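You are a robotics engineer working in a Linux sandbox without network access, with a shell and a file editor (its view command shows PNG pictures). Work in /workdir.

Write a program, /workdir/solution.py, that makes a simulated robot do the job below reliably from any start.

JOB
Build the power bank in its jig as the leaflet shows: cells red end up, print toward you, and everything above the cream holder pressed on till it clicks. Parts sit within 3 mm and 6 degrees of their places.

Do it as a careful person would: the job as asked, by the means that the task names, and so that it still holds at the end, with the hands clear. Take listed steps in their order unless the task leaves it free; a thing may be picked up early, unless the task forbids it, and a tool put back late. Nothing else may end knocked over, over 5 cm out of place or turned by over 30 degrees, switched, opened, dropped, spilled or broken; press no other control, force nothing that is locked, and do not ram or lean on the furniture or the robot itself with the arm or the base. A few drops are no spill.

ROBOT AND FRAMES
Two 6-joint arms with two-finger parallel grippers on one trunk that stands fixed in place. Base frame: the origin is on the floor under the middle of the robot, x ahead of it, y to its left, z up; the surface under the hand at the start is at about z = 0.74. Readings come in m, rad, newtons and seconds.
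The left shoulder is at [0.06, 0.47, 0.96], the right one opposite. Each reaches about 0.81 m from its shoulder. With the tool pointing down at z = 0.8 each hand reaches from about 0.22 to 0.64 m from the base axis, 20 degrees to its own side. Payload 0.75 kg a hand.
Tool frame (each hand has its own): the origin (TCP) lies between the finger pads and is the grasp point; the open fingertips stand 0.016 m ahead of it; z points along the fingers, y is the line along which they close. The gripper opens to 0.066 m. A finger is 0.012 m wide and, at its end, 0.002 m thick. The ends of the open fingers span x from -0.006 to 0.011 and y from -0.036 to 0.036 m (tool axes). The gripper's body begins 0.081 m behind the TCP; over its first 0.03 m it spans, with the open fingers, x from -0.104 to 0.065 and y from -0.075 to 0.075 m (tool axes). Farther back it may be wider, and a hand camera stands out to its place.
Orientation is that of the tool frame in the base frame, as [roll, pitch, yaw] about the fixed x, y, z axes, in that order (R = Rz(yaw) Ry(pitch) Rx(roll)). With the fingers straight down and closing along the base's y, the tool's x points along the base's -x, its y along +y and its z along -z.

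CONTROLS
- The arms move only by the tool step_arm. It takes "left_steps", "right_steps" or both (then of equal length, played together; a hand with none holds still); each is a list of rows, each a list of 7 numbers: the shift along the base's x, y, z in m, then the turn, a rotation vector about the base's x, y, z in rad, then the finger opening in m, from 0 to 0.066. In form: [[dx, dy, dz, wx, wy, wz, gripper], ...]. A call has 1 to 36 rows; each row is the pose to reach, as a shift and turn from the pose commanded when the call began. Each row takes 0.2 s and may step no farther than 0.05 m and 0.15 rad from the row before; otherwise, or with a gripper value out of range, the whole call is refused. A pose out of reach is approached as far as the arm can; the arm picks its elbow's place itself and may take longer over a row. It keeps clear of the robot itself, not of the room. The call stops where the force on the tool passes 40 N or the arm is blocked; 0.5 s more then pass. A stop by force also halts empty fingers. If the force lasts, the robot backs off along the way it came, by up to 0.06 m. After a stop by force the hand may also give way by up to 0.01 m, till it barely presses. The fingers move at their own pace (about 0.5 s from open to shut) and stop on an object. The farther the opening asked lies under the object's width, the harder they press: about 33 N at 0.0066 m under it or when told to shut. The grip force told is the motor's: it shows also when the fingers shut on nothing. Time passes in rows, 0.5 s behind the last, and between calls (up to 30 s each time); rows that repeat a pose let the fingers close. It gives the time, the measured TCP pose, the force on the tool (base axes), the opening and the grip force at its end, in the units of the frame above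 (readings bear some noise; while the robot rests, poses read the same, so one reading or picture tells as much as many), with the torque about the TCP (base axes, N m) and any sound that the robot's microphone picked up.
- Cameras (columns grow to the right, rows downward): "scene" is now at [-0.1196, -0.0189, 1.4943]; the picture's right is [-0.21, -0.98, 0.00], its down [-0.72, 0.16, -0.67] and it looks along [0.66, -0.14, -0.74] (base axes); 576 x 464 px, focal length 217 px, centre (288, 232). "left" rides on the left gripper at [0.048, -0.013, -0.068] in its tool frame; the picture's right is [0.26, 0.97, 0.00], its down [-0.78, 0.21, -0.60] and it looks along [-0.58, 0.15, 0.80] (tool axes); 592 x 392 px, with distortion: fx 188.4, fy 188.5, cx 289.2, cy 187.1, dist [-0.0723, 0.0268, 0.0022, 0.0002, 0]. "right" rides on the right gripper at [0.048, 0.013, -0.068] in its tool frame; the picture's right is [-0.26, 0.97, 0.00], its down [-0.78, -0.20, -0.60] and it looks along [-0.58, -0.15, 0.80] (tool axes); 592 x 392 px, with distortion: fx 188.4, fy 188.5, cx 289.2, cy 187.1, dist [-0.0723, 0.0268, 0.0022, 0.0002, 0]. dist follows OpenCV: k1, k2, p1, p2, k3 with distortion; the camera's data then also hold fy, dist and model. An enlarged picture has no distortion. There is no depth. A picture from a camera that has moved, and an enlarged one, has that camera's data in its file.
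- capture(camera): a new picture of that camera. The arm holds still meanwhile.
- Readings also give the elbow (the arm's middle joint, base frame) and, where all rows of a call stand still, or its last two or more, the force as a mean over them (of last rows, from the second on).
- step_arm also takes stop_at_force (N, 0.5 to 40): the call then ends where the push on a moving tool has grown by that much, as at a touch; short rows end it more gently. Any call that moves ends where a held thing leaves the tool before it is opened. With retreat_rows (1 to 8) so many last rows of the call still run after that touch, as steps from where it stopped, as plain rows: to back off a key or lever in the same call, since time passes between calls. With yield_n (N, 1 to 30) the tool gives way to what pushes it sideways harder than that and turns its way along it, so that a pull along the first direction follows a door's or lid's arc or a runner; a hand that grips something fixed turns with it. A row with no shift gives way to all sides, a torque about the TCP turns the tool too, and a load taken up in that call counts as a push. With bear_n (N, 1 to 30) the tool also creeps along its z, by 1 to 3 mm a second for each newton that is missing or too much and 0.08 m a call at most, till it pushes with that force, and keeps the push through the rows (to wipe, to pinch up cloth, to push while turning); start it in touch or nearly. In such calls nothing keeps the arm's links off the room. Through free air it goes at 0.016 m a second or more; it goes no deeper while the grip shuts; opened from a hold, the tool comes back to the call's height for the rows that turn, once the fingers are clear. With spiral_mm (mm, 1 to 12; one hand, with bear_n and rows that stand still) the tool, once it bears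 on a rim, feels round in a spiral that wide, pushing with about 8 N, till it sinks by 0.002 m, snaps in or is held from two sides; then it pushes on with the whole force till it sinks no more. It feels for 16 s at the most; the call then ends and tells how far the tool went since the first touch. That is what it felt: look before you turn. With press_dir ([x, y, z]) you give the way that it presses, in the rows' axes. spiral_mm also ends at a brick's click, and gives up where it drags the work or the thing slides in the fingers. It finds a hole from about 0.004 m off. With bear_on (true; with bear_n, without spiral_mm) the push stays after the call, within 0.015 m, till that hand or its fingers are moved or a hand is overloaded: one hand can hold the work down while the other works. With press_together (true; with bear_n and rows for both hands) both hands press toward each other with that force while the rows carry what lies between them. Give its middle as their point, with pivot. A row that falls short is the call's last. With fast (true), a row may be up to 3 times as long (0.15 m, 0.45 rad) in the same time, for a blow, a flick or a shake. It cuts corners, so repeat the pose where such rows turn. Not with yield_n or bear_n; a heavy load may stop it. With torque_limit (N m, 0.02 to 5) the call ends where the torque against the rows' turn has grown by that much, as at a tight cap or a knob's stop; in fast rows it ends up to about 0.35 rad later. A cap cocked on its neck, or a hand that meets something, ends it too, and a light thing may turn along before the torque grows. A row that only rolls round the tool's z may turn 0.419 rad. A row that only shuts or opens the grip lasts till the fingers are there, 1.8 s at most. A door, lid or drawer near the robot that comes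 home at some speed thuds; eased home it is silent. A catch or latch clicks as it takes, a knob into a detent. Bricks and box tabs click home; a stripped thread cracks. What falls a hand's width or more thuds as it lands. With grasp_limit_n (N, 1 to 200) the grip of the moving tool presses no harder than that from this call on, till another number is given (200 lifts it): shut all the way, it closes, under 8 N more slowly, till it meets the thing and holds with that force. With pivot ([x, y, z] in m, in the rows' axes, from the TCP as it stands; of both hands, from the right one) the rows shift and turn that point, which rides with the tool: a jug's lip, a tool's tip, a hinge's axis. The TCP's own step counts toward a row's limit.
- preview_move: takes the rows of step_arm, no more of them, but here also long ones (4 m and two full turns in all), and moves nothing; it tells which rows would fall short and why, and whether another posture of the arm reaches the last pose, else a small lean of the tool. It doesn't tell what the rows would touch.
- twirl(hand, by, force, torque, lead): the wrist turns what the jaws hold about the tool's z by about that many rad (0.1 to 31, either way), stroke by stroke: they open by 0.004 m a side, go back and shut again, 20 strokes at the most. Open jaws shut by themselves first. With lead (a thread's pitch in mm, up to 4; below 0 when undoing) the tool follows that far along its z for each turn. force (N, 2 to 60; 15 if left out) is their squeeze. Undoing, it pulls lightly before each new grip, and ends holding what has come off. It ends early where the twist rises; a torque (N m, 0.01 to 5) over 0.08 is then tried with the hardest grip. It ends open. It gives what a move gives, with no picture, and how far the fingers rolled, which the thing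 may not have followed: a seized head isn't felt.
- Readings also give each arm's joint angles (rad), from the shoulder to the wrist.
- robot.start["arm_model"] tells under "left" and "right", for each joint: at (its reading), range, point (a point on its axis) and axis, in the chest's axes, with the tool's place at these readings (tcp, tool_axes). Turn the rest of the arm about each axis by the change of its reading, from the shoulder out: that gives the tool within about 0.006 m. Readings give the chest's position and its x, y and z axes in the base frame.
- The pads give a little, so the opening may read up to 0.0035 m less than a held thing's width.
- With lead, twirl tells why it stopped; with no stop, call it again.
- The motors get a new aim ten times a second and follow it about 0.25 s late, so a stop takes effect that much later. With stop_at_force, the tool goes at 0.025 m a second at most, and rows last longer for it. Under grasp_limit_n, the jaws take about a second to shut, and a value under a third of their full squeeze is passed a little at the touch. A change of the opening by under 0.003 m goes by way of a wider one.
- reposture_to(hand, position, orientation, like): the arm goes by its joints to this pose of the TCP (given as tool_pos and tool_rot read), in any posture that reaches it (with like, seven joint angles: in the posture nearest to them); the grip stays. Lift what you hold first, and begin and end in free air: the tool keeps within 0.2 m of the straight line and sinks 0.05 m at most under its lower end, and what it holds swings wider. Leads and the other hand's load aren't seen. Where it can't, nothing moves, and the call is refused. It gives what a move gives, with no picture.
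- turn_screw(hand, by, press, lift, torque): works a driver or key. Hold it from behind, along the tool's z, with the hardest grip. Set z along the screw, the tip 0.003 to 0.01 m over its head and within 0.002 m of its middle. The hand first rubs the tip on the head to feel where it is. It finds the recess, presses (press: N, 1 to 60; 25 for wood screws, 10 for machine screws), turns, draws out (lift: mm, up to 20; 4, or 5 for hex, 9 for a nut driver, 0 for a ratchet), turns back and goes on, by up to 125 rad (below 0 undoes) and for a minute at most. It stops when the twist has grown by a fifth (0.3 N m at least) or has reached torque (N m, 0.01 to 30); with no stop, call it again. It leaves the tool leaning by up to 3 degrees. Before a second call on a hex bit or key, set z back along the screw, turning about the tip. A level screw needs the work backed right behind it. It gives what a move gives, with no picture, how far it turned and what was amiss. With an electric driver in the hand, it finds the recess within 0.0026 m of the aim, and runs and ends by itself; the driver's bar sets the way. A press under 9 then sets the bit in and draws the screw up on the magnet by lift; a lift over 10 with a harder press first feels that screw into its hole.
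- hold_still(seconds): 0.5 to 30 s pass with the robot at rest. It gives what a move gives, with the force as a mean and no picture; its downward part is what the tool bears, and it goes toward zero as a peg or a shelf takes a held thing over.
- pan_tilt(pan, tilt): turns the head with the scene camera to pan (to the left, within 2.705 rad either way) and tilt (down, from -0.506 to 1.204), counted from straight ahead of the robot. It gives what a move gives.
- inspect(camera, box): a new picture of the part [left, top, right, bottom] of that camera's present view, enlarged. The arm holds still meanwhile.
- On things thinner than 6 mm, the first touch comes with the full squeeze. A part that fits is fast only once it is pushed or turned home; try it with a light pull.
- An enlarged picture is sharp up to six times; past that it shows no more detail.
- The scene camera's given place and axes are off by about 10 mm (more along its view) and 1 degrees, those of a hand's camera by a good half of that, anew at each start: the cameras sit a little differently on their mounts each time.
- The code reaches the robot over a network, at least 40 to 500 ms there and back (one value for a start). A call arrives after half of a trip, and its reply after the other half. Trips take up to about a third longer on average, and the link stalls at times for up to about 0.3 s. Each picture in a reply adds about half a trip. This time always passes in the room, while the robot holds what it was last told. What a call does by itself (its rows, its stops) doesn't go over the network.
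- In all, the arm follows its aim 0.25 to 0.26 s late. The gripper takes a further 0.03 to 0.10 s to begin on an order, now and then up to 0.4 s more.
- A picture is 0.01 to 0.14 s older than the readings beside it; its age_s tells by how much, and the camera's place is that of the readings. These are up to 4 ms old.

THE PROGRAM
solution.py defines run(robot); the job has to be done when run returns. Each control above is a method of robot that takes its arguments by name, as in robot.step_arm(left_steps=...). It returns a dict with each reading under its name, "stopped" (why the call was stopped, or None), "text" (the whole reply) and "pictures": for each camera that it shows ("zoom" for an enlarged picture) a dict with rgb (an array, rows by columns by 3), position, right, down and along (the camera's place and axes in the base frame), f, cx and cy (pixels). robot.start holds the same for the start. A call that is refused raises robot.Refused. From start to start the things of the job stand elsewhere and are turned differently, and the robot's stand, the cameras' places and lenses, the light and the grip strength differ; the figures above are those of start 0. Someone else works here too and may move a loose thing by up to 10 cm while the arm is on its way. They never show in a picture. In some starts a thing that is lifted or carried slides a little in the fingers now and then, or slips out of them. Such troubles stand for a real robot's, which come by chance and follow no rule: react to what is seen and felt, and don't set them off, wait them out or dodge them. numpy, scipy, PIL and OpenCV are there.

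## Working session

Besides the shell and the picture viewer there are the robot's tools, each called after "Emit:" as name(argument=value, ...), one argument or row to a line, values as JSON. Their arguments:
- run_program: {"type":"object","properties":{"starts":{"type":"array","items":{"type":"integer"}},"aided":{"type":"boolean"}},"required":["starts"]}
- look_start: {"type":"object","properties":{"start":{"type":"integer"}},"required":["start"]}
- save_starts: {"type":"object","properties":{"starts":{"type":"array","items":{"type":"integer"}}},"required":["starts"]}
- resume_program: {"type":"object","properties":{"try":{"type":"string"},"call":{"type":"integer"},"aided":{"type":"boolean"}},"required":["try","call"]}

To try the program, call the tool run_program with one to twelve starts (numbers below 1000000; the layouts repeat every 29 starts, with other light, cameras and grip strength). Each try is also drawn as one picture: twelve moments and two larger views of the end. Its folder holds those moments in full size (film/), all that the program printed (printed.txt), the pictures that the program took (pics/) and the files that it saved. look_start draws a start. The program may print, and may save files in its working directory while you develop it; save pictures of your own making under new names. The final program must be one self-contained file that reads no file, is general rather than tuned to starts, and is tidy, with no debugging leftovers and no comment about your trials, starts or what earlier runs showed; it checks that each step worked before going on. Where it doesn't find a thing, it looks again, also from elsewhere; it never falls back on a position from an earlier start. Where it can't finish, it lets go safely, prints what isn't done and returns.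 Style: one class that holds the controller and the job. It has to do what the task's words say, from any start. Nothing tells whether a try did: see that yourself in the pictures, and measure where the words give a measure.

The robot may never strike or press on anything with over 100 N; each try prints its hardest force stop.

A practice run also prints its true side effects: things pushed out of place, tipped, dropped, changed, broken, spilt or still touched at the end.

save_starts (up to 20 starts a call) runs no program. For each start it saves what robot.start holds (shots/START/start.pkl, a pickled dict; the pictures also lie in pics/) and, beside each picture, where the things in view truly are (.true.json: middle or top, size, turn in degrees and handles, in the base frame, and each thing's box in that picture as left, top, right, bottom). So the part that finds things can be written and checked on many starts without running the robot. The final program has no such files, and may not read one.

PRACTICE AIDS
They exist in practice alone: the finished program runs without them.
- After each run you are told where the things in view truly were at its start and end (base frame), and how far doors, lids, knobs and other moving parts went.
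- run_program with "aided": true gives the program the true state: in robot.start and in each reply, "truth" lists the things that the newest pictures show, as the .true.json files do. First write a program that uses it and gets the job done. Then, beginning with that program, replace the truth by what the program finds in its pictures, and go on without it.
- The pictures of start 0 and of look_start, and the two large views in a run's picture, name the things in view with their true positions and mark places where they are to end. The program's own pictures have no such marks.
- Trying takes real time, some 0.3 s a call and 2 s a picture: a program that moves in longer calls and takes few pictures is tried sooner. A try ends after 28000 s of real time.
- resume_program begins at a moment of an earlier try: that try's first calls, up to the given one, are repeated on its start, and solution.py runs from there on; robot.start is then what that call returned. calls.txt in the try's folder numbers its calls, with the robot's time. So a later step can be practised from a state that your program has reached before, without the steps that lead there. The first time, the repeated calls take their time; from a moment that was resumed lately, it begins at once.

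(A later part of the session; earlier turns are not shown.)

```bash
cd /workdir/src; cat a_pose.py d_arm.py; sed -n 1,201p b_shapes.py
```

```text
"""Builds the power bank in its jig."""
from contextlib import suppress
from types import SimpleNamespace as Record

import cv2
import numpy as np
from scipy.optimize import least_squares
from scipy.spatial import ConvexHull
from scipy.spatial.transform import Rotation

MM = 1e-3
DEG = np.pi / 180
EYE = np.eye(4)
X, Y, Z = np.eye(3)


# ---------------------------------------------------------------- poses
# Poses are 4 x 4 matrices; most helpers also take stacks of them.

def unit(v):
    v = np.asarray(v, float)
    return v / np.maximum(np.linalg.norm(v, axis=-1, keepdims=True), 1e-12)


def turn(rotvec):
    rotvec = np.asarray(rotvec, float)
    return Rotation.from_rotvec(rotvec.reshape(-1, 3)).as_matrix().reshape(rotvec.shape + (3,))


def pose(rot=np.eye(3), at=(0, 0, 0)):
    rot, at = np.asarray(rot), np.asarray(at, float)
    m = np.zeros(np.broadcast_shapes(rot.shape[:-2], at.shape[:-1]) + (4, 4))
    m[..., :3, :3], m[..., :3, 3], m[..., 3, 3] = rot, at, 1
    return m


def inverse(m):
    back = np.swapaxes(m[..., :3, :3], -1, -2)
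    return pose(back, -(back @ m[..., :3, 3:])[..., 0])


def carry(m, points):
    """Points given in the frame of pose m, in the frame that m is given in."""
    at = m[..., None, :3, 3] if np.ndim(points) > 1 else m[..., :3, 3]
    return np.asarray(points) @ np.swapaxes(m[..., :3, :3], -1, -2) + at


def shifted(m, by):
    return pose(m[..., :3, :3], m[..., :3, 3] + by)


def nudged(m, step):
    """Pose m after a shift step[:3] and a turn step[3:] about its own origin."""
    return pose(turn(step[..., 3:]) @ m[..., :3, :3], m[..., :3, 3] + step[..., :3])


def offset(a, b):
    """The step with which nudged() takes pose a to pose b."""
    rot = b[..., :3, :3] @ np.swapaxes(a[..., :3, :3], -1, -2)
    rotvec = Rotation.from_matrix(rot.reshape(-1, 3, 3)).as_rotvec().reshape(rot.shape[:-1])
    return np.concatenate([b[..., :3, 3] - a[..., :3, 3], rotvec], axis=-1)


def box_corners(middle, half):
    return np.asarray(middle) + np.asarray(half) * (2 * np.mgrid[:2, :2, :2].reshape(3, -1).T - 1)


def spread(shift, angle):
    """The covariance of a pose from the standard deviations of its place and its turn."""
    return np.diag(np.square(np.r_[np.broadcast_to(shift, 3), np.broadcast_to(angle, 3)]))


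def about(cover, m, centre):
    """A covariance of shifts and turns about a centre, as one about the origin of pose m."""
    lever = np.eye(6)
    lever[:3, 3:] = np.cross(np.eye(3), m[:3, 3] - centre).T
    return lever @ cover @ lever.T


def turned(cover, rot):
    """A covariance given in the axes rot, in the axes that rot is given in."""
    both = np.kron(np.eye(2), rot)
    return both @ cover @ both.T
# ---------------------------------------------------------------- arms and hands
# Joint angles are kept as the right arm counts them; the left arm's readings are mirrored.

AXES = (Z, Y, Y, Z, Y, Z)
LINKS = np.array([(0, 0, 0), (0.05955, 0, 0.3), (0, 0, 0.3), (0, 0, 0), (0, 0, 0), (0, 0, 0.1997)])
LOWEST = np.array([-3.054, -1.815, 0.197, -3.054, -1.833, -3.054])
HIGHEST = np.array([3.054, 1.222, 3.107, 3.054, 2.199, 3.054])
READ = [0, 1, 3, 4, 5, 6]
STIFFNESS = np.array([43, 265, 227, 10, 37, 10.4])
# How far a joint's aim must lead it, in rad: for the weight that it bears (per N m), and for friction.
SAG = np.array([0, 3.15, 2.3, 17, 12, 30]) * 1e-3
DRAG = np.array([3.5, 4, 8, 3.5, 2, 4]) * 1e-3
LOADED_DRAG = np.array([0, 1.25, 0, 0, 0, 0]) * 1e-3
WIDEST = 0.066
MOUNT = pose(Rotation.from_matrix([[-0.2557, -0.776, -0.5766], [0.9668, -0.2052, -0.1526], [0, -0.5964, 0.8027]]).as_matrix(), (0.0475, 0.0127, -0.068))
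PAD = np.array([2.2, 0, 16]) * MM
TIP_EDGES = np.array([(-2.8, 0, 16), (7.1, 0, 16), (2.2, -2, 16), (2.2, 2, 16)]) * MM
# Sections of a finger (y counts outward from the gap) and of the hand behind it: z, x and y spans.
FINGER = (((16, (-2.8, 7.1), (0, 2)), (-40, (-22.6, 17.8), (5.7, 26.6))),
          ((-40, (-24, 24), (5.7, 29)), (-81, (-32, 33), (5.7, 40))))
PALM = (((-81, (-22, 33), (-75, 75)), (-110, (-22, 33), (-75, 75))),
        ((-85, (-104, -22), (-25, 25)), (-135, (-104, -22), (-25, 25))),
        ((-62, (40, 65), (-26, 26)), (-90, (33, 65), (-26, 26))),
        ((-110, (-38, 38), (-40, 40)), (-230, (-35, 35), (-35, 35))))


def chain(joints):
    """The tool's pose, and each joint's axis and a point on it, in the shoulder's frame."""
    rot, at = np.broadcast_to(np.eye(3), joints.shape[:-1] + (3, 3)), np.zeros(joints.shape[:-1] + (3,))
    axes, points = [], []
    for angle, axis, link in zip(np.moveaxis(joints, -1, 0), AXES, LINKS):
        axes.append(rot @ axis)
        points.append(at)
        rot = rot @ turn(np.multiply.outer(angle, axis))
        at = at + rot @ link
    return pose(rot, at), np.stack(axes, -2), np.stack(points, -2)


def jacobian(joints, point=(0, 0, 0)):
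    """How a point of the tool shifts and turns with each joint."""
    tool, axes, points = chain(joints)
    return np.vstack([np.cross(axes, carry(tool, point) - points).T, axes.T])


def weight_torques(joints):
    tool, axes, points = chain(joints)
    loads = ((2, 0.8, 0.7 * points[2]), (3, 0.75, 0.45 * points[2] + 0.55 * points[3]), (6, 0.7, carry(tool, [-0.012, 0, -0.11])))
    return sum(9.81 * mass * (np.cross(centre - points, -Z) * axes).sum(1) * (np.arange(6) < bearers) for bearers, mass, centre in loads)


def joint_solutions(tool):
    """Both wrist postures that give a tool pose in the shoulder's frame; NaN where it is too far."""
    wrist = tool[..., :3, 3] - LINKS[5, 2] * tool[..., :3, 2]
    upper, fore, kink = np.linalg.norm(LINKS[1]), LINKS[2, 2], np.arctan2(LINKS[1, 0], LINKS[1, 2])
    cosine = (np.square(wrist).sum(-1) - upper ** 2 - fore ** 2) / (2 * upper * fore)
    bend = np.arccos(np.clip(cosine, -1, 1))
    swing = np.arctan2(wrist[..., 1], wrist[..., 0])
    lean = np.arctan2(np.hypot(wrist[..., 0], wrist[..., 1]), wrist[..., 2]) - np.arctan2(fore * np.sin(bend), upper + fore * np.cos(bend))
    rest = turn(np.multiply.outer(-lean - bend, Y)) @ turn(np.multiply.outer(-swing, Z)) @ tool[..., :3, :3]
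    both = [np.stack([swing, lean - kink, bend + kink, np.arctan2(s * rest[..., 1, 2], s * rest[..., 0, 2]),
                      s * np.arccos(np.clip(rest[..., 2, 2], -1, 1)), np.arctan2(s * rest[..., 2, 1], -s * rest[..., 2, 0])], -1) for s in (1, -1)]
    return np.where((cosine < 1)[..., None, None], np.stack(both, -2), np.nan)


def leeway(joints):
    """How far a posture is from the joints' limits and from a straight elbow or wrist; 0.3 is well enough."""
    limits = np.minimum(joints - LOWEST, HIGHEST - joints).min(-1)
    return np.nan_to_num(np.minimum(np.minimum(4 * limits, joints[..., 2] - LOWEST[2]), 2 * np.abs(joints[..., 4]) - 0.1), nan=-1)


def joints_for(tool, counted, shift, angle):
    """The joint angles that agree best with a read tool pose and with the coarser joint readings."""
    weight = np.linalg.inv(spread(shift, angle))
    rows = jacobian(counted)
    return counted + np.linalg.solve(rows.T @ weight @ rows + np.eye(6) / 0.0007 ** 2, rows.T @ weight @ offset(chain(counted)[0], tool))


def section_solid(sections, side=1, gap=0.0):
    return solid([(x, side * (y + gap), z) for z, xs, ys in sections for x in xs for y in ys], None, 0.5)


def fingers_shape(width):
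    """The fingers at an opening, with the edges that the hand's own camera sees."""
    gap, pieces = width / MM / 2, []
    for side in (-1, 1):
        pieces += [section_solid(sections, side, gap) for sections in FINGER]
        back, front, outer = (np.array(ends) * [1, side, 1] + side * gap * Y for ends in (
            [(-2.8, -0.1, 16), (-19.1, 4.45, -30)], [(7.15, 0, 16), (15.75, 4.95, -30)], [(7, 1.95, 16), (16.15, 22.2, -30)]))
        inside, top = unit([0, -side, -0.1]), unit([1, 0, 0.3])
        pieces += [line(*back, inside, unit([-1, 0, 0.25])), line(*front, inside, top),
                   line(*outer, top, unit([0, side, 0.35])), line(back[0], front[0], inside, Z)]
    return shape(pieces)


def skin(sections, first, last):
    """Points on a solid's front and sides, from first to last mm apart, each with the margin it needs."""
    near, far = (np.array([z, *xs, *ys], float) for z, xs, ys in sections)
    rows, along = [], 0.0
    while along < 1.001:
        z, x0, x1, y0, y1 = near + along * (far - near)
        step = first + along * (last - first)
        xs, ys = np.linspace(x0, x1, count(x1 - x0 + step, step)), np.linspace(y0, y1, count(y1 - y0 + step, step))
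        rows += [(x, y, z, min(0.3 * (step - 2.5) + 0.035 * max(-z - 10, 0), 8.3)) for x in xs for y in ys if along == 0 or x in (x0, x1) or y in (y0, y1)]
        along += step / (near[0] - far[0])
    return np.array(rows) * MM


def fingertip_poses(points, way, tilt, roll):
    """Tool poses that lean by tilt toward a bearing, with the shut fingers' lowest edge at the points; and that edge."""
    rot = turn(np.outer(way, Z)) @ turn(np.outer(np.pi - tilt, Y)) @ turn(np.outer(roll, Z))
    tips = TIP_EDGES[(rot[:, 2] @ TIP_EDGES.T).argmin(1)]
    return pose(rot, points - (rot @ tips[..., None])[..., 0]), tips


PALM_SHAPE = shape([section_solid(sections) for sections in PALM])
WRIST_SHAPE = shape(box(130, 130, (-280, -140), None)[-1:])
FOREARM_SHAPE = shape(box(80, 80, (-40, 330), None)[-1:])
FINGER_SKIN = np.vstack([skin(FINGER[0], 2.5, 10), skin(FINGER[1], 16, 20)])
PALM_SKIN = np.vstack([skin(sections, step, step) for sections, step in zip(PALM, (20, 20, 14, 30))])
SKIN = np.vstack([FINGER_SKIN, FINGER_SKIN * [1, -1, 1, 1], PALM_SKIN])
SWAY = np.repeat([0.5, -0.5, 0], [len(FINGER_SKIN), len(FINGER_SKIN), len(PALM_SKIN)])


def hand_gaps(tools, widths, solids):
    """How far hands at these poses and openings stay from the solids."""
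    local = SKIN[:, :3] + np.multiply.outer(np.multiply.outer(widths, SWAY), Y)
    return (distances(carry(tools, local), solids) - SKIN[:, 3]).min(-1)
# ---------------------------------------------------------------- shapes
# A shape is put together from pieces, given in millimetres. Its edge samples hold a point, a
# tangent, the normals of the two faces that meet there and the radius by which the edge is rounded.
# Its solids are convex hulls, each of one colour but for some patches.

FACES = 12
# A paint's tint (log red / green, log blue / green) at its palest and its fullest, the tint's scatter,
# the least and the greatest log brightness, and how often it turns up unexpectedly.
PAINT = dict(mat=(-0.17, 0.09, -0.38, 0.24, 0.03, 4.15, 4.9, 0.03), table=(0.07, -0.19, 0.10, -0.27, 0.025, 4.45, 5.15, 0.03),
             grey=(0, -0.01, -0.05, 0.02, 0.025, 3.7, 4.7, 0.03), black=(0.02, -0.06, -0.04, 0.02, 0.025, 2.9, 4.5, 1),
             slate=(-0.10, 0.05, -0.26, 0.17, 0.03, 3.0, 4.4, 1), silver=(0.02, -0.06, -0.05, 0.03, 0.04, 4.0, 5.6, 0.3),
             white=(0.02, -0.06, -0.05, 0.03, 0.025, 4.7, 5.7, 1), cream=(0.02, -0.11, 0.04, -0.17, 0.02, 4.85, 5.5, 1),
             teal=(-0.22, -0.08, -0.78, -0.09, 0.045, 3.7, 5.0, 1), red=(0.3, -0.07, 1.1, -0.16, 0.055, 3.7, 5.0, 1),
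             green=(-0.11, -0.1, -0.85, -0.47, 0.045, 3.5, 5.1, 1), orange=(0.35, -0.35, 0.75, -1.1, 0.07, 3.6, 5.1, 1),
             gold=(0.1, -0.4, 0.2, -0.9, 0.06, 4.0, 5.5, 0.3), azure=(-0.45, 0.3, -0.8, 0.5, 0.05, 4.4, 5.2, 0.3))
COLOURS = tuple(PAINT)
PAINTS, RARITY = np.float32(list(PAINT.values()))[:, :-1], np.float32(list(PAINT.values()))[:, -1]
WONT = np.float32([2, 1.2] + [5] * (len(COLOURS) - 2))
MAT_COLOUR = np.float32([66, 90, 105])
MAY_LOOK = dict(silver=("white", "black", "grey", "cream"), white=("cream", "silver"), cream=("white",), black=("grey",), grey=("black", "silver"), slate=("black",))
BRIGHT = [name not in ("mat", "table", "grey", "black", "slate", "silver") for name in COLOURS]
KINSHIP = np.float32([[a == b or b in MAY_LOOK.get(a, ()) for a in COLOURS] for b in COLOURS])


def count(length, step):
    return max(2, int(round(length / step)))


def samples(points, tangent, n1, n2, radius=0.0, side=0.0):
    rows = np.zeros((len(points), 14))
    rows[:, 0:3], rows[:, 3:6], rows[:, 6:9], rows[:, 9:12] = np.asarray(points) * MM, tangent, n1, n2
    rows[:, 12], rows[:, 13] = radius * MM, side
    return rows


def line(a, b, n1, n2, radius=0.0, side=0.0):
    a, b = np.array(a, float), np.array(b, float)
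    length = np.linalg.norm(b - a)
    n = count(length, max(1.5, 0.35 * length ** 0.6))
    along = (np.arange(n)[:, None] + 0.5) / n
    return samples(a + along * (b - a), unit(b - a), n1, n2, radius, side)


def ring(x, y, z, radius, axial, radial, rounding=0.0):
    n = count(2 * np.pi * radius, 1.2 + 0.15 * radius)
    angle = 2 * np.pi * (np.arange(n) + 0.5) / n
    out = np.c_[np.cos(angle), np.sin(angle), np.zeros(n)]
    return samples([x, y, z] + radius * out, np.cross(Z, out), axial * Z, radial * out if radial else axial * Z, rounding)


def solid(corners, colour, rounding=0.0):
    corners = np.array(corners, float) * MM
    planes = np.unique(ConvexHull(corners).equations.round(7), axis=0)
    planes = np.vstack([planes] + [planes[:1]] * (FACES - len(planes)))
    return Record(corners=corners, planes=planes, colour=colour, inset=(0.1 + 0.35 * rounding) * MM)


def around(middle, width):
    return middle - width / 2, middle + width / 2


def both_sides(near, far):
    return (near, far), (-far, -near)


def spans_of(*spans):
    """Spans as pairs of ends; a single number is a width about 0."""
    return np.array([around(0, s) if np.isscalar(s) else s for s in spans], float)


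def patch(x, y, z, colour, round_one=False):
    """A stretch of the surface that has another colour, or none because it is a hole."""
    return [Record(spans=spans_of(x, y, z) * MM, colour=colour, order=2 if round_one else np.inf)]


def box(x, y, z, colour, rounding=0.0):
    spans, edges = spans_of(x, y, z), []
    for axis in range(3):
        i, j = (axis + 1) % 3, (axis + 2) % 3
        for si in (-1, 1):
            for sj in (-1, 1):
                ends = np.zeros((2, 3))
                ends[:, axis] = spans[axis] + [rounding, -rounding]
                ends[:, i] = spans[i, max(si, 0)] - si * rounding
                ends[:, j] = spans[j, max(sj, 0)] - sj * rounding
                edges.append(line(*ends, si * np.eye(3)[i], sj * np.eye(3)[j], rounding))
    corners = [(a, b, c) for a in spans[0] for b in spans[1] for c in spans[2]]
    return edges + [solid(corners, colour, rounding)]


def rod(x, y, z, diameter, colour, rounding=0.0, ends=(-1, 1)):
    """An upright cylinder; ends tells which of its rims make an edge."""
    r = diameter / 2
    low, high = z[0] + rounding, z[1] - rounding
    parts = [line((x, y, low), (x, y, high), 0, 0, r, side) for side in (-1, 1)]
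    parts += [ring(x, y, high if end > 0 else low, r - rounding, end, 1, rounding) for end in ends]
    angle = np.arange(10) * np.pi / 5
    return parts + [solid([(x + r * np.cos(a), y + r * np.sin(a), h) for a in angle for h in z], colour, rounding)]


def bore(x, y, z, diameter, facing=1):
    return [ring(x, y, z, diameter / 2, facing, -1)] + patch(around(x, diameter), around(y, diameter), around(z, 0.6), None, True)


def disc(z, diameter, colour):
    """A round patch of colour on a top face."""
    return [ring(0, 0, z, diameter / 2, 1, 0)] + patch(diameter, diameter, around(z, 0.6), colour, True)


def window(x, y, z, width, depth, facing=1, colour=None):
    """A square opening, or a patch of colour, in a level face."""
    w, d = width / 2, depth / 2
    return ([line((x - w, y + s * d, z), (x + w, y + s * d, z), facing * Z, -s * Y) for s in (-1, 1)]
            + [line((x + s * w, y - d, z), (x + s * w, y + d, z), facing * Z, -s * X) for s in (-1, 1)]
            + patch(around(x, width), around(y, depth), around(z, 0.8), colour))


def shape(*pieces):
    items = [item for piece in pieces for item in piece]
    solids, patches = ([item for item in items if hasattr(item, key)] for key in ("planes", "spans"))
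    edges = [item for item in items if isinstance(item, np.ndarray)]
    planes = np.array([s.planes for s in solids])
    inner = planes.copy()
    inner[..., 3] += np.array([[s.inset] for s in solids])
    corners = np.array([np.resize(s.corners, (2 * FACES, 3)) for s in solids])
    low, high = corners.min((0, 1)), corners.max((0, 1))
    return Record(edges=np.vstack([np.zeros((0, 14))] + edges), solids=solids, patches=patches, planes=planes, inner=inner,
                  corners=corners, middle=(low + high) / 2, size=high - low)


def surface(body, n):
    """About n points spread over a shape's surface, with their normals and colours and the area that each stands for."""
    hulls = [ConvexHull(s.corners) for s in body.solids]
    triangles = np.vstack([hull.points[hull.simplices] for hull in hulls])
    normals = np.vstack([hull.equations[:, :3] for hull in hulls])
    colours = np.array([s.colour for s, hull in zip(body.solids, hulls) for _ in hull.simplices], object)
    areas = np.cumsum(np.linalg.norm(np.cross(*np.moveaxis(triangles[:, 1:] - triangles[:, :1], 1, 0)), axis=1) / 2)
    which = np.searchsorted(areas, (np.arange(n) + 0.5) / n * areas[-1])
    shares = np.outer(np.arange(n), [0.7548776662, 0.5698402910]) % 1
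    shares = np.where(shares.sum(1, keepdims=True) > 1, 1 - shares, shares)
    points = (np.c_[1 - shares.sum(1), shares][:, None] @ triangles[which])[:, 0]
    normals, colours = normals[which], colours[which]
    for each in body.patches:
        where = np.abs(points - each.spans.mean(1)) / np.ptp(each.spans, axis=1) * 2
        colours[(np.linalg.norm(where[:, :2], each.order, axis=1) < 1) & (where[:, 2] < 1)] = each.colour
    keep = (distances(points + 0.2 * MM * normals, placed((body, EYE))) > 0) & colours.astype(bool)
    return Record(points=points[keep], normals=normals[keep], colours=np.array([COLOURS.index(c) for c in colours[keep]]), area=areas[-1] / n)


def joined(*bodies):
    """One shape out of some (shape, pose) pairs."""
    edges, solids = [], []
    for body, m in bodies:
        rows = body.edges.copy()
        rows[:, :12] = (rows[:, :12].reshape(-1, 3) @ m[:3, :3].T).reshape(-1, 12)
        rows[:, :3] += m[:3, 3]
        edges.append(rows)
        solids += [Record(corners=carry(m, s.corners), planes=planes, colour=s.colour, inset=s.inset)
                   for s, planes in zip(body.solids, placed((body, m)).planes)]
    return shape(edges, solids)


def placed(*bodies):
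    """The solids of some (shape, pose) pairs, with the boxes that bound them."""
    planes, corners = [np.zeros((0, FACES, 4))], [np.zeros((0, 2 * FACES, 3))]
    for body, m in bodies:
        normals = body.planes[..., :3] @ m[:3, :3].T
        planes.append(np.dstack([normals, body.planes[..., 3] - normals @ m[:3, 3]]))
        corners.append(carry(m, body.corners))
    corners = np.vstack(corners)
    return Record(planes=np.vstack(planes), low=corners.min(1), high=corners.max(1))


def distances(points, solids, cap=25 * MM):
    """How far each point is at least from the solids (negative inside), up to cap."""
    flat = points.reshape(-1, 3).astype(np.float32)
    out = np.full(len(flat), cap, np.float32)
    order = np.flatnonzero(flat[:, 2] < solids.high[:, 2].max(initial=-1) + cap)
    order = order[np.argsort(flat[order, 0])]
    x, y, z = columns = np.ascontiguousarray(flat[order].T)
    for planes, low, high in zip(solids.planes.astype(np.float32), solids.low - cap, solids.high + cap):
        span = slice(*np.searchsorted(x, np.float32([low[0], high[0]])))
        near = span.start + np.flatnonzero((y[span] > low[1]) & (y[span] < high[1]) & (z[span] > low[2]) & (z[span] < high[2]))
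        if len(near):
            depth = (planes[:, :3] @ columns[:, near] + planes[:, 3:]).max(0)
            out[order[near]] = np.minimum(out[order[near]], depth)
    return out.reshape(points.shape[:-1])


def hidden(points, eye, planes):
    """Which points have one of these convex solids between them and the eye."""
    if not len(planes) or not len(points):
        return np.zeros(len(points), bool)
    flat = planes.reshape(-1, 4).astype(np.float32)
    near = (flat[:, :3] @ points.T.astype(np.float32) + flat[:, 3:]).reshape(len(planes), FACES, -1)
    far = (flat[:, :3] @ eye.astype(np.float32) + flat[:, 3]).reshape(len(planes), FACES, 1)
    with np.errstate(divide="ignore", invalid="ignore"):
        cut = near / (near - far)
    enter = np.where(near > 0, np.where(far > 0, 2, cut), 0).max(1)
    leave = np.where((near <= 0) & (far > 0), cut, 1).min(1)
    return (enter < leave).any(0)
```

```bash
cd /workdir/src; cat c_vision.py; cat ../dev/rec.py ../dev/hand0.py
```

```text
# ---------------------------------------------------------------- pictures

def picture(data):
    """A reply's picture without distortion, with its camera's pose as told and its edge strengths."""
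    rgb = np.ascontiguousarray(data["rgb"], np.uint8)
    f, cx, cy = data["f"], data["cx"], data["cy"]
    if "dist" in data:
        lens = np.array([[f, 0, cx], [0, data.get("fy", f), cy], [0, 0, 1]])
        rgb = cv2.undistort(rgb, lens, np.array(data["dist"]), None, np.array([[f, 0, cx], [0, f, cy], [0, 0, 1]]))
    axes = Rotation.from_matrix(np.column_stack([data["right"], data["down"], data["along"]])).as_matrix()
    smooth = cv2.GaussianBlur(rgb.astype(np.float32), (0, 0), 0.8)
    gx, gy = cv2.Scharr(smooth, -1, 1, 0) / 32, cv2.Scharr(smooth, -1, 0, 1) / 32
    level = cv2.GaussianBlur(smooth.mean(2), (0, 0), 5)
    tensor = np.dstack([(gx * gx).mean(2), (gx * gy).mean(2), (gy * gy).mean(2), level])
    grain = float(np.sqrt(np.median(tensor[::3, ::3, 0] + tensor[::3, ::3, 2])))
    return Record(rgb=rgb, smooth=smooth, tensor=tensor, grain=grain, f=f, centre=np.array([cx, cy]),
                  size=np.array(rgb.shape[1::-1]), pose=pose(axes, data["position"]), cover=np.zeros((6, 6)),
                  blockers=np.zeros((0, FACES, 4)), maps={}, gain=np.ones(3, np.float32), expected=np.zeros(rgb.shape[:2], np.uint16))


def project(pic, points):
    local = (np.asarray(points) - pic.pose[:3, 3]) @ pic.pose[:3, :3]
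    depth = np.maximum(local[..., 2], 1e-3)
    return pic.centre + pic.f * local[..., :2] / depth[..., None], depth


def in_view(pic, pixels, border=2):
    return ((pixels > border) & (pixels < pic.size - 1 - border)).all(-1)


def ray_to_level(pic, pixels, z):
    ways = np.insert((np.asarray(pixels) - pic.centre) / pic.f, 2, 1, axis=-1) @ pic.pose[:3, :3].T
    return pic.pose[:3, 3] + ways * ((z - pic.pose[2, 3]) / np.minimum(ways[..., 2], -1e-3))[..., None]


def lookup(image, pixels):
    pixels = pixels.astype(np.float32)
    grid = pixels.reshape(len(pixels), -1, 2)
    values = cv2.remap(image, grid[..., 0], grid[..., 1], cv2.INTER_LINEAR, borderMode=cv2.BORDER_REPLICATE)
    return values.reshape(pixels.shape[:-1] + image.shape[2:])


def edge_points(body, eye):
    """Where a shape's edge samples appear from an eye in its own frame, and which of them face it."""
    e = body.edges
    core, tangent, n1, n2, radius, side = e[:, :3], e[:, 3:6], e[:, 6:9], e[:, 9:12], e[:, 12:13], e[:, 13]
    sight = unit(eye - core)
    a, b = (n1 * sight).sum(1), (n2 * sight).sum(1)
    across = np.cross(tangent, sight)
    sine = np.linalg.norm(across, axis=1)
    across = unit(across)
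    across *= np.where(side != 0, side, np.sign((across * (n1 + n2)).sum(1)))[:, None]
    rim = (side != 0) | (a * b < 0)
    out = np.where(rim[:, None], across, unit(n1 + n2))
    shown = ((side != 0) | (np.maximum(a, b) > 0.08)) & (sine > 0.2)
    return core + radius * out, out, shown, rim


def outline(body, m, pic):
    """The edge samples of a shape at pose m that the picture shows."""
    eye = carry(inverse(m), pic.pose[:3, 3])
    local, out, shown, rim = edge_points(body, eye)
    points = carry(m, local)
    pixels, depth = project(pic, points)
    index = np.flatnonzero(shown & in_view(pic, pixels) & (depth > 0.015))
    index = index[~hidden(local[index] + 0.1 * MM * out[index], eye, body.inner)]
    index = index[~hidden(points[index], pic.pose[:3, 3], pic.blockers)]
    along = unit(project(pic, carry(m, local[index] + MM * body.edges[index, 3:6]))[0] - pixels[index])
    return Record(index=index, local=local[index], points=points[index], pixels=pixels[index], depth=depth[index],
                  normals=np.c_[-along[:, 1], along[:, 0]], rim=rim[index])


def edge_strength(pic, tensor, nx, ny):
    """The gradient along a direction, and how surely (0 to 1) that is an edge."""
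    xx, xy, yy, level = np.moveaxis(tensor, -1, 0)
    along = np.maximum(nx * nx * xx + 2 * nx * ny * xy + ny * ny * yy, 0)
    clean = np.sqrt(np.maximum(along - 2.5 * np.maximum(xx + yy - along, 0), 0))
    excess = np.maximum(clean - 1.2 * pic.grain, 0)
    return np.sqrt(along), excess / (excess + 0.8 + 0.02 * level)


def edge_candidates(pic, seen, reach):
    """For each sample, the offsets along its normal at which the picture has an edge, and their weights."""
    steps = np.arange(-reach - 1, reach + 2)
    normal = seen.normals[:, None]
    spots = seen.pixels[:, None] + steps[:, None] * normal
    aside = 1.3 * normal[..., ::-1] * [1, -1]
    tensor = sum(lookup(pic.tensor, spots + s * aside) for s in (-1, 0, 1)) / 3
    slope, sure = edge_strength(pic, tensor, normal[..., 0], normal[..., 1])
    before, middle, after = slope[:, :-2], slope[:, 1:-1], slope[:, 2:]
    peak = (middle >= before) & (middle > after) & in_view(pic, spots[:, 1:-1])
    fine = np.clip(0.5 * (after - before) / np.maximum(2 * middle - before - after, 1e-6), -0.5, 0.5)
    return steps[1:-1] + fine, np.where(peak, sure[:, 1:-1], 0)


def nearest_edges(offsets, weights, expected, width):
    score = weights ** 2 / (1 + ((offsets - expected[:, None]) / width) ** 2)
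    rows, best = np.arange(len(score)), score.argmax(1)
    return offsets[rows, best], weights[rows, best]


def illusion(body, m, pic):
    """The covariance by which a shape may seem to be off: the camera's pose and the shape's size are not exact."""
    sight = np.r_[(carry(m, body.middle) - pic.pose[:3, 3]) * 0.12 * MM / np.median(body.size), 0, 0, 0]
    return about(pic.cover, m, np.zeros(3)) + np.outer(sight, sight)


def fit(body, start, pic, cover, slack=3 * MM, anchor=None):
    """Refines a shape's pose until its edges lie on those of the picture.

    cover is the covariance of the anchor pose (the start, if none is given); slack is how far off
    the start may be. The result holds the pose as it seems, and what follows for the true pose."""
    anchor = start if anchor is None else anchor
    m, prior = start, np.linalg.inv(cover + illusion(body, anchor, pic))
    for reach in (slack, slack / 2, min(slack / 4, 0.6 * MM)):
        seen = outline(body, m, pic)
        if len(seen.index) < 6:
            return Record(pose=anchor, seems=anchor, match=0.0, cover=cover, seen=0)
        pixels = max(reach * pic.f / np.median(seen.depth), 1.6)
        candidates = edge_candidates(pic, seen, int(min(1.5 * pixels + 2, 45)))
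        for narrow in (1.0, 0.7, 0.5, 0.4):
            points = carry(m, seen.local)
            now, depth = project(pic, points)
            moved = ((now - seen.pixels) * seen.normals).sum(1)
            width = max(narrow * pixels, 0.8)
            found, sure = nearest_edges(*candidates, moved, width)
            miss = found - moved
            slant = ((now - pic.centre) / pic.f * seen.normals).sum(1)
            pull = np.c_[seen.normals, -slant] @ pic.pose[:3, :3].T * (pic.f / depth)[:, None]
            rows = np.c_[pull, np.cross(points - m[:3, 3], pull)]
            noise = 0.5 ** 2 + (0.12 * MM * pic.f / depth) ** 2
            weight = sure * np.where(seen.rim, 1, 0.5) / (1 + (miss / width) ** 2) ** 2 / noise / max(1, len(miss) / 60)
            information = prior + rows.T @ (rows * weight[:, None])
            m = nudged(m, np.linalg.solve(information, prior @ offset(m, anchor) + rows.T @ (weight * miss)))
    share = cover @ prior
    return Record(pose=nudged(anchor, share @ offset(anchor, m)), seems=m, seen=len(miss),
                  match=float(np.mean(np.minimum(2 * sure, 1) * np.exp(-0.125 * miss ** 2 / noise))),
                  cover=cover - share @ cover + share @ np.linalg.inv(information) @ share.T)


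def edge_maps(pic, shrink):
    """Edge sureness in eight directions, at 1 / shrink of the picture's size."""
    if not pic.maps:
        angles = np.arange(8, dtype=np.float32) * np.float32(np.pi / 8)
        pic.maps[1] = [edge_strength(pic, pic.tensor, np.cos(a), np.sin(a))[1] for a in angles]
    if shrink not in pic.maps:
        kernel = np.ones((shrink | 1, shrink | 1), np.uint8)
        maps = np.array([cv2.blur(cv2.dilate(m, kernel), kernel.shape)[::shrink, ::shrink] for m in pic.maps[1]])
        pic.maps[shrink] = np.pad(maps, ((0, 0), (1, 1), (1, 1)), constant_values=0.2)
    return pic.maps[shrink]


def search(body, start, pic, cover, tries=1500):
    """Poses, best first, whose edges match the picture; cover is the covariance of the start's error."""
    seen = outline(body, start, pic)
    if len(seen.index) < 6:
        return [start]
    every = slice(None, None, max(1, len(seen.index) // 110))
    points, normals = seen.points[every], seen.normals[every]
    way = np.round(np.arctan2(normals[:, 1], normals[:, 0]) * 8 / np.pi).astype(int) % 8
    values, vectors = np.linalg.eigh(cover)
    root = vectors * np.sqrt(np.maximum(values, 0))
    random = np.random.default_rng(0)
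    arms = ((points - start[:3, 3]) @ pic.pose[:3, :3]).astype(np.float32)
    origin = (start[:3, 3] - pic.pose[:3, 3]) @ pic.pose[:3, :3]

    def pixels_after(draws):
        steps = (draws @ root.T).reshape(-1, 2, 3) @ pic.pose[:3, :3]
        local = turn(steps[:, 1]).astype(np.float32) @ arms.T + (origin + steps[:, 0]).astype(np.float32)[..., None]
        return local[:, :2] / np.maximum(local[:, 2:], 1e-3) * np.float32(pic.f) + pic.centre.astype(np.float32)[:, None]

    blur = np.sqrt(np.median(np.square(pixels_after(np.eye(6)) - seen.pixels[every].T).sum((0, 1))))
    best, scale = np.zeros((1, 6)), 1.2
    for _ in range(4):
        shrink = int(min((2, 3, 5, 8), key=lambda s: abs(s - blur * scale / 4)))
        draws = np.vstack([best, best[random.integers(len(best), size=tries)] + scale * random.normal(size=(tries, 6))])
        maps = edge_maps(pic, shrink)
        col, row = np.moveaxis((pixels_after(draws) / shrink + 1.5).astype(np.int32), 1, 0)
        score = maps[way, np.clip(row, 0, maps.shape[1] - 1), np.clip(col, 0, maps.shape[2] - 1)].mean(1)
        best = draws[np.argsort(0.003 * np.square(draws).sum(1) - score)[:25]]
        if blur * scale < 4:
            break
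        scale, tries = 0.4 * scale, max(tries // 2, 400)
    spots, kept = pixels_after(best), []
    for i in range(len(best)):
        if all(np.abs(spots[i] - spots[k]).mean() > 2.5 for k in kept):
            kept.append(i)
    return [nudged(start, root @ best[i]) for i in kept[:3]]


def locate(body, start, pic, cover, tries=1500):
    """Searches about the start for the shape in the picture and fits it there."""
    slack = 5 * min(np.linalg.norm(carry(start, body.middle) - pic.pose[:3, 3]), 0.3) / pic.f
    guesses = search(body, start, pic, cover + illusion(body, start, pic), tries)
    return max((fit(body, m, pic, cover, slack, start) for m in guesses), key=lambda found: found.match)


def track(body, start, pic, cover, *doubts):
    """Like locate, but while the shape is not plainly there, it looks farther afield by these shifts and turns."""
    best = locate(body, start, pic, cover)
    for doubt in doubts:
        if best.match < 0.62:
            found = locate(body, start, pic, cover + about(spread(*doubt), start, carry(start, body.middle)), 8000)
            if found.match > max(best.match + 0.1, 0.55) and found.seen > 0.6 * best.seen:
                best = found
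    return best
# ---- development recorder (never part of the final file)
import pickle, time, traceback, os, copy
np.set_printoptions(linewidth=220, suppress=True, precision=3)
import builtins
LOG = []
def print(*a, **k):
    with open('log.txt', 'a') as f: builtins.print(*a, **k, file=f)
def tell(*a):
    print(*a); builtins.print(*a)
KIND = {p.name: p for p in PARTS}
class Recorder:
    def __init__(s, robot):
        s.r = robot; s.start = robot.start; s.Refused = robot.Refused; s.log = []; s.n = 0; s.npic = 0; s.job = None; s.t0 = time.time(); s.views = []
    def __getattr__(s, name):
        def f(**kw):
            try: r = getattr(s.r, name)(**kw)
            except s.Refused as e:
                s.log.append(dict(call=name, kw=kw, n=s.n, refused=str(e))); print('REFUSED', name, str(e)[:40 if name == 'reposture_to' else 200]); raise
            s.n += 1
            e = {k: v for k, v in r.items() if k != 'pictures'}; e.update(call=name, kw=kw, n=s.n); s.log.append(e); s.last = r
            for k in r:
                if 'sound' in k or 'heard' in k: print('  SOUND', s.n, k, r[k])
            if r.get('stopped'): print('  STOPPED', s.n, r['stopped'])
            return r
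        return f
def save_view(job, pic, arm):
    n = job.robot.n
    cv2.imwrite('v%04d.png' % n, pic.rgb[..., ::-1])
    job.robot.views.append(dict(n=n, f=pic.f, centre=pic.centre, pose=pic.pose.copy(), blockers=pic.blockers, arm=arm.name if arm else None,
        tools={a.name: job.tool(a) for a in job.arms}, openings={a.name: a.opening for a in job.arms}))
    pic.n = n
def checkpoint(job, name=None):
    state = {k: v for k, v in job.__dict__.items() if k != 'robot'}
    for t in job.things: t.part = t.part.name
    pickle.dump(state, open('state_%04d.pkl' % job.robot.n, 'wb'))
    for t in job.things: t.part = KIND[t.part]
    if name != 'quiet': print('checkpoint', job.robot.n, name or '', 'real %.0f s' % (time.time() - job.robot.t0))
def restore(job, path):
    job.__dict__.update(pickle.load(open(path, 'rb'))); job.robot.n = int(path[-8:-4])
    for t in job.things: t.part = KIND[t.part]
    job.note(job.robot.start)
class Dev(PowerBankBuilder):
    def trace(self, tag, found, before, frame=None, at=None):
        after = frame if found is None else found.pose
        step = offset(before, after)
        if at is not None:
            step[:3] = carry(after, at) - at
        if found is None:
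            step[:3] = carry(after, PAD) - carry(before, PAD)
        elif frame is not None:
            step = (step.reshape(2, 3) @ frame[:3, :3]).ravel()
        print("   %d %s" % (self.robot.n, tag), "" if found is None else "%.2f/%d" % (found.match, found.seen), (step[:3] * 1e3).round(1), (step[3:] * 1e3).round(),
              "" if found is None else "sd %s %s" % ((np.sqrt(np.diag(found.cover))[:3] * 1e3).round(1), (np.sqrt(np.diag(found.cover))[3:] * 1e3).round()))
    def look(self, arm, points=None):
        pic = super().look(arm, points); save_view(self, pic, arm); checkpoint(self, 'quiet'); return pic
def develop(robot, f, cls=None):
    R = Recorder(robot); job = (cls or Dev)(R)
    try: f(job)
    except Exception as e: tell('EXC', repr(e)[:300], ' <- '.join('%s:%d' % (fr.name, fr.lineno) for fr in traceback.extract_tb(e.__traceback__)[::-1][:8]))
    finally: pickle.dump((R.log, R.views), open('log.pkl', 'wb')); tell('calls', R.n, 'pics', len(R.views), 'real %.0f s' % (time.time() - R.t0), 'cpu %.0f' % time.process_time())
def tl(az, tilt, roll=0):
    """tool rotation: z tilted from straight down toward azimuth az (station frame); roll 0 = camera on the inner side"""
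    return turn(Z * az * DEG) @ turn(Y * (180 - tilt) * DEG) @ turn(Z * roll * DEG)
def at_pad(rot, p): return pose(rot, np.array(p) * MM - rot @ PAD)
def goto(job, arm, T):
    S = job.postures(arm, T); S = S[leeway(S) > 0.02]
    if not len(S): raise Snag('no ik %s' % T[:3, 3])
    job.swing(arm, S[np.abs(S - arm.joints).sum(1).argmin()])
def miss(job, arm, T): return ((carry(job.tool(arm), PAD) - carry(T, PAD)) * 1e3).round(2), (offset(T, job.tool(arm))[3:] * 1e3).round(0)
def new_thing(part, m): return Record(part=part, pose=m, mishaps=0, seated=False)
def rough0(job):
    def at(part, x, y, z, yaw, rest=UPRIGHT):
        m = pose(turn(Z * np.pi / 2), (-0.065, -0.6225, -0.748)) @ pose(turn(Z * yaw * DEG), (x, y, z)) @ rest
        return new_thing(part, m @ pose(at=-part.middle))
    T = [at(CELL, *c, 0) for c in ((.448,.295,.7805),(.448,.243,.7805),(.448,.191,.7805),(.374,.163,.7725),(.546,.315,.7805),(.513,.243,.7805),(.513,.191,.7805),(.513,.139,.7805))]
    T += [at(HOLDER,.653,.305,.762,123), at(RAIL,.599,.088,.7605,-146), at(RAIL,.41,.046,.754,97,ON_FRONT), at(BOARD,.5,.022,.7605,-90), at(DISPLAY,.501,-.138,.756,88),
          at(SHELL,.594,-.244,.792,44), at(LID,.376,-.318,.755,83), at(BUTTON,.453,-.2,.755,0), at(PLUG,.575,-.335,.758,0), at(PLUG,.535,.07,.758,0), at(PLUG,.33,-.17,.7445,0,ON_FRONT)]
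    return T
```

```bash
cd /workdir/dev; grep -n "jab\|SOUND\|STOPPED\|Snag\|==" ../runs/038_start32/log.txt | grep -n "" | sed -n '/== plug/,$p' | head -50; cat ed.py; cat seg.sh
```

```text
30:592:== plug [ 3.  0. 84.] call 944 real 1459 owed 0 try 0
31:610:  SOUND 976 heard snap
32:612:   jab 977 [-1.5  0.9 -0.2] [-33.  22. -18.]
33:616:== plug [-37.   0.  84.] call 980 real 1521 owed 0 try 0
34:647:  SOUND 1043 heard snap
35:649:   jab 1044 [-1.2  1.1  0.8] [-25.  26. -11.]
36:653:== plug [-17.   0.  84.] call 1047 real 1604 owed 0 try 0
37:705:  SOUND 1155 heard pop
38:706:   jab 1155 [ 0.4 -0.5  5.1] [ 61. -86.  33.]
39:711:Snag: the way leads out of reach.
40:712:  SOUND 1160 heard pop
41:714:== plug [-17.   0.  84.] call 1167 real 1748 owed 3 try 1
42:739:  STOPPED 1220 stopped in row 2 (right hand): the force on the tool passed its limit at 46 N (the readings are from after the stop); the commanded pose is now the measured one
43:755:Snag: the plug is not in its seat.
44:756:== plug [-37.   0.  84.] call 1251 real 1839 owed 2 try 2
45:772:  STOPPED 1286 stopped in row 2 (right hand): the force on the tool passed its limit at 48 N (the readings are from after the stop); the commanded pose is now the measured one
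46:788:Snag: the plug is not in its seat.
47:789:== plug [ 3.  0. 84.] call 1316 real 1917 owed 1 try 3
48:795:  SOUND 1328 heard snap
49:796:  SOUND 1331 heard pop
50:799:Snag: the fingers missed the plug.
51:800:== plug [ 3.  0. 84.] call 1342 real 1952 owed 1 try 4
52:806:  SOUND 1356 heard snap
53:809:Snag: the fingers missed the plug.
54:810:== plug [ 3.  0. 84.] call 1369 real 1986 owed 0 try 5
55:814:== plug [-37.   0.  84.] call 1375 real 1994 owed 0 try 0
56:822:  SOUND 1393 heard pop, snap
57:825:  SOUND 1395 heard pop
58:826:  STOPPED 1395 stopped (right hand): the force on the tool passed its limit at 40 N (the readings are from after the stop); the commanded pose is now the measured one
59:827:Snag: the right arm was stopped.
60:828:  SOUND 1397 heard snap, pop
61:830:== plug [-37.   0.  84.] call 1405 real 2030 owed 2 try 1
62:846:  STOPPED 1440 stopped in row 2 (right hand): the force on the tool passed its limit at 47 N (the readings are from after the stop); the commanded pose is now the measured one
63:862:Snag: the plug is not in its seat.
64:863:== plug [ 3.  0. 84.] call 1473 real 2094 owed 1 try 2
65:865:Snag: the plug is not where it was.
66:866:== plug [ 3.  0. 84.] call 1481 real 2101 owed 1 try 3
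67:905:   jab 1534 [ 0.8 -0.9 13.2] [-25.  72. -39.]
68:921:   jab 1558 [ 3.  -2.1 12.9] [-19.  73. -30.]
69:937:   jab 1582 [ 2.9 -0.3 12.7] [-34.  87. -31.]
70:952:  STOPPED 1605 stopped in row 2 (right hand): the force on the tool passed its limit at 43 N (the readings are from after the stop); the commanded pose is now the measured one
71:953:Snag: the right arm was stopped.
72:955:== plug [ 3.  0. 84.] call 1616 real 2277 owed 1 try 4
73:991:   jab 1690 [3.  0.7 5.3] [-34.  69. -24.]
74:1007:   jab 1711 [0.9 1.  5.2] [-41.  62. -31.]
75:1023:   jab 1732 [-1.1 -0.8  5.4] [-44.  55. -34.]
76:1039:   jab 1754 [0.3 2.4 4.2] [-37.  50. -18.]
77:1055:   jab 1778 [-1.1  0.6  3.6] [-51.  39. -24.]
78:1071:   jab 1799 [-0.9  0.2  3.8] [-39.  53. -24.]
79:1076:Snag: the plug does not enter its seat.
import os
os.chdir('/workdir/src')
def sub(f,a,b,n=1):
    s=open(f).read(); assert s.count(a)>=1,(f,a); open(f,'w').write(s.replace(a,b) if n==0 else s.replace(a,b,n))
def between(f,a,b,new):
    s=open(f).read(); i=s.index(a); j=s.index(b,i+1) if b else len(s); open(f,'w').write(s[:i]+new+s[j:])
seg () 
{ 
    awk -v a="call $2 " -v b="call $3 " 'index($0,a){f=1} index($0,b){f=0} f' ../runs/$1/log.txt | grep -v vote | cut -c1-${4:-140}
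}
```

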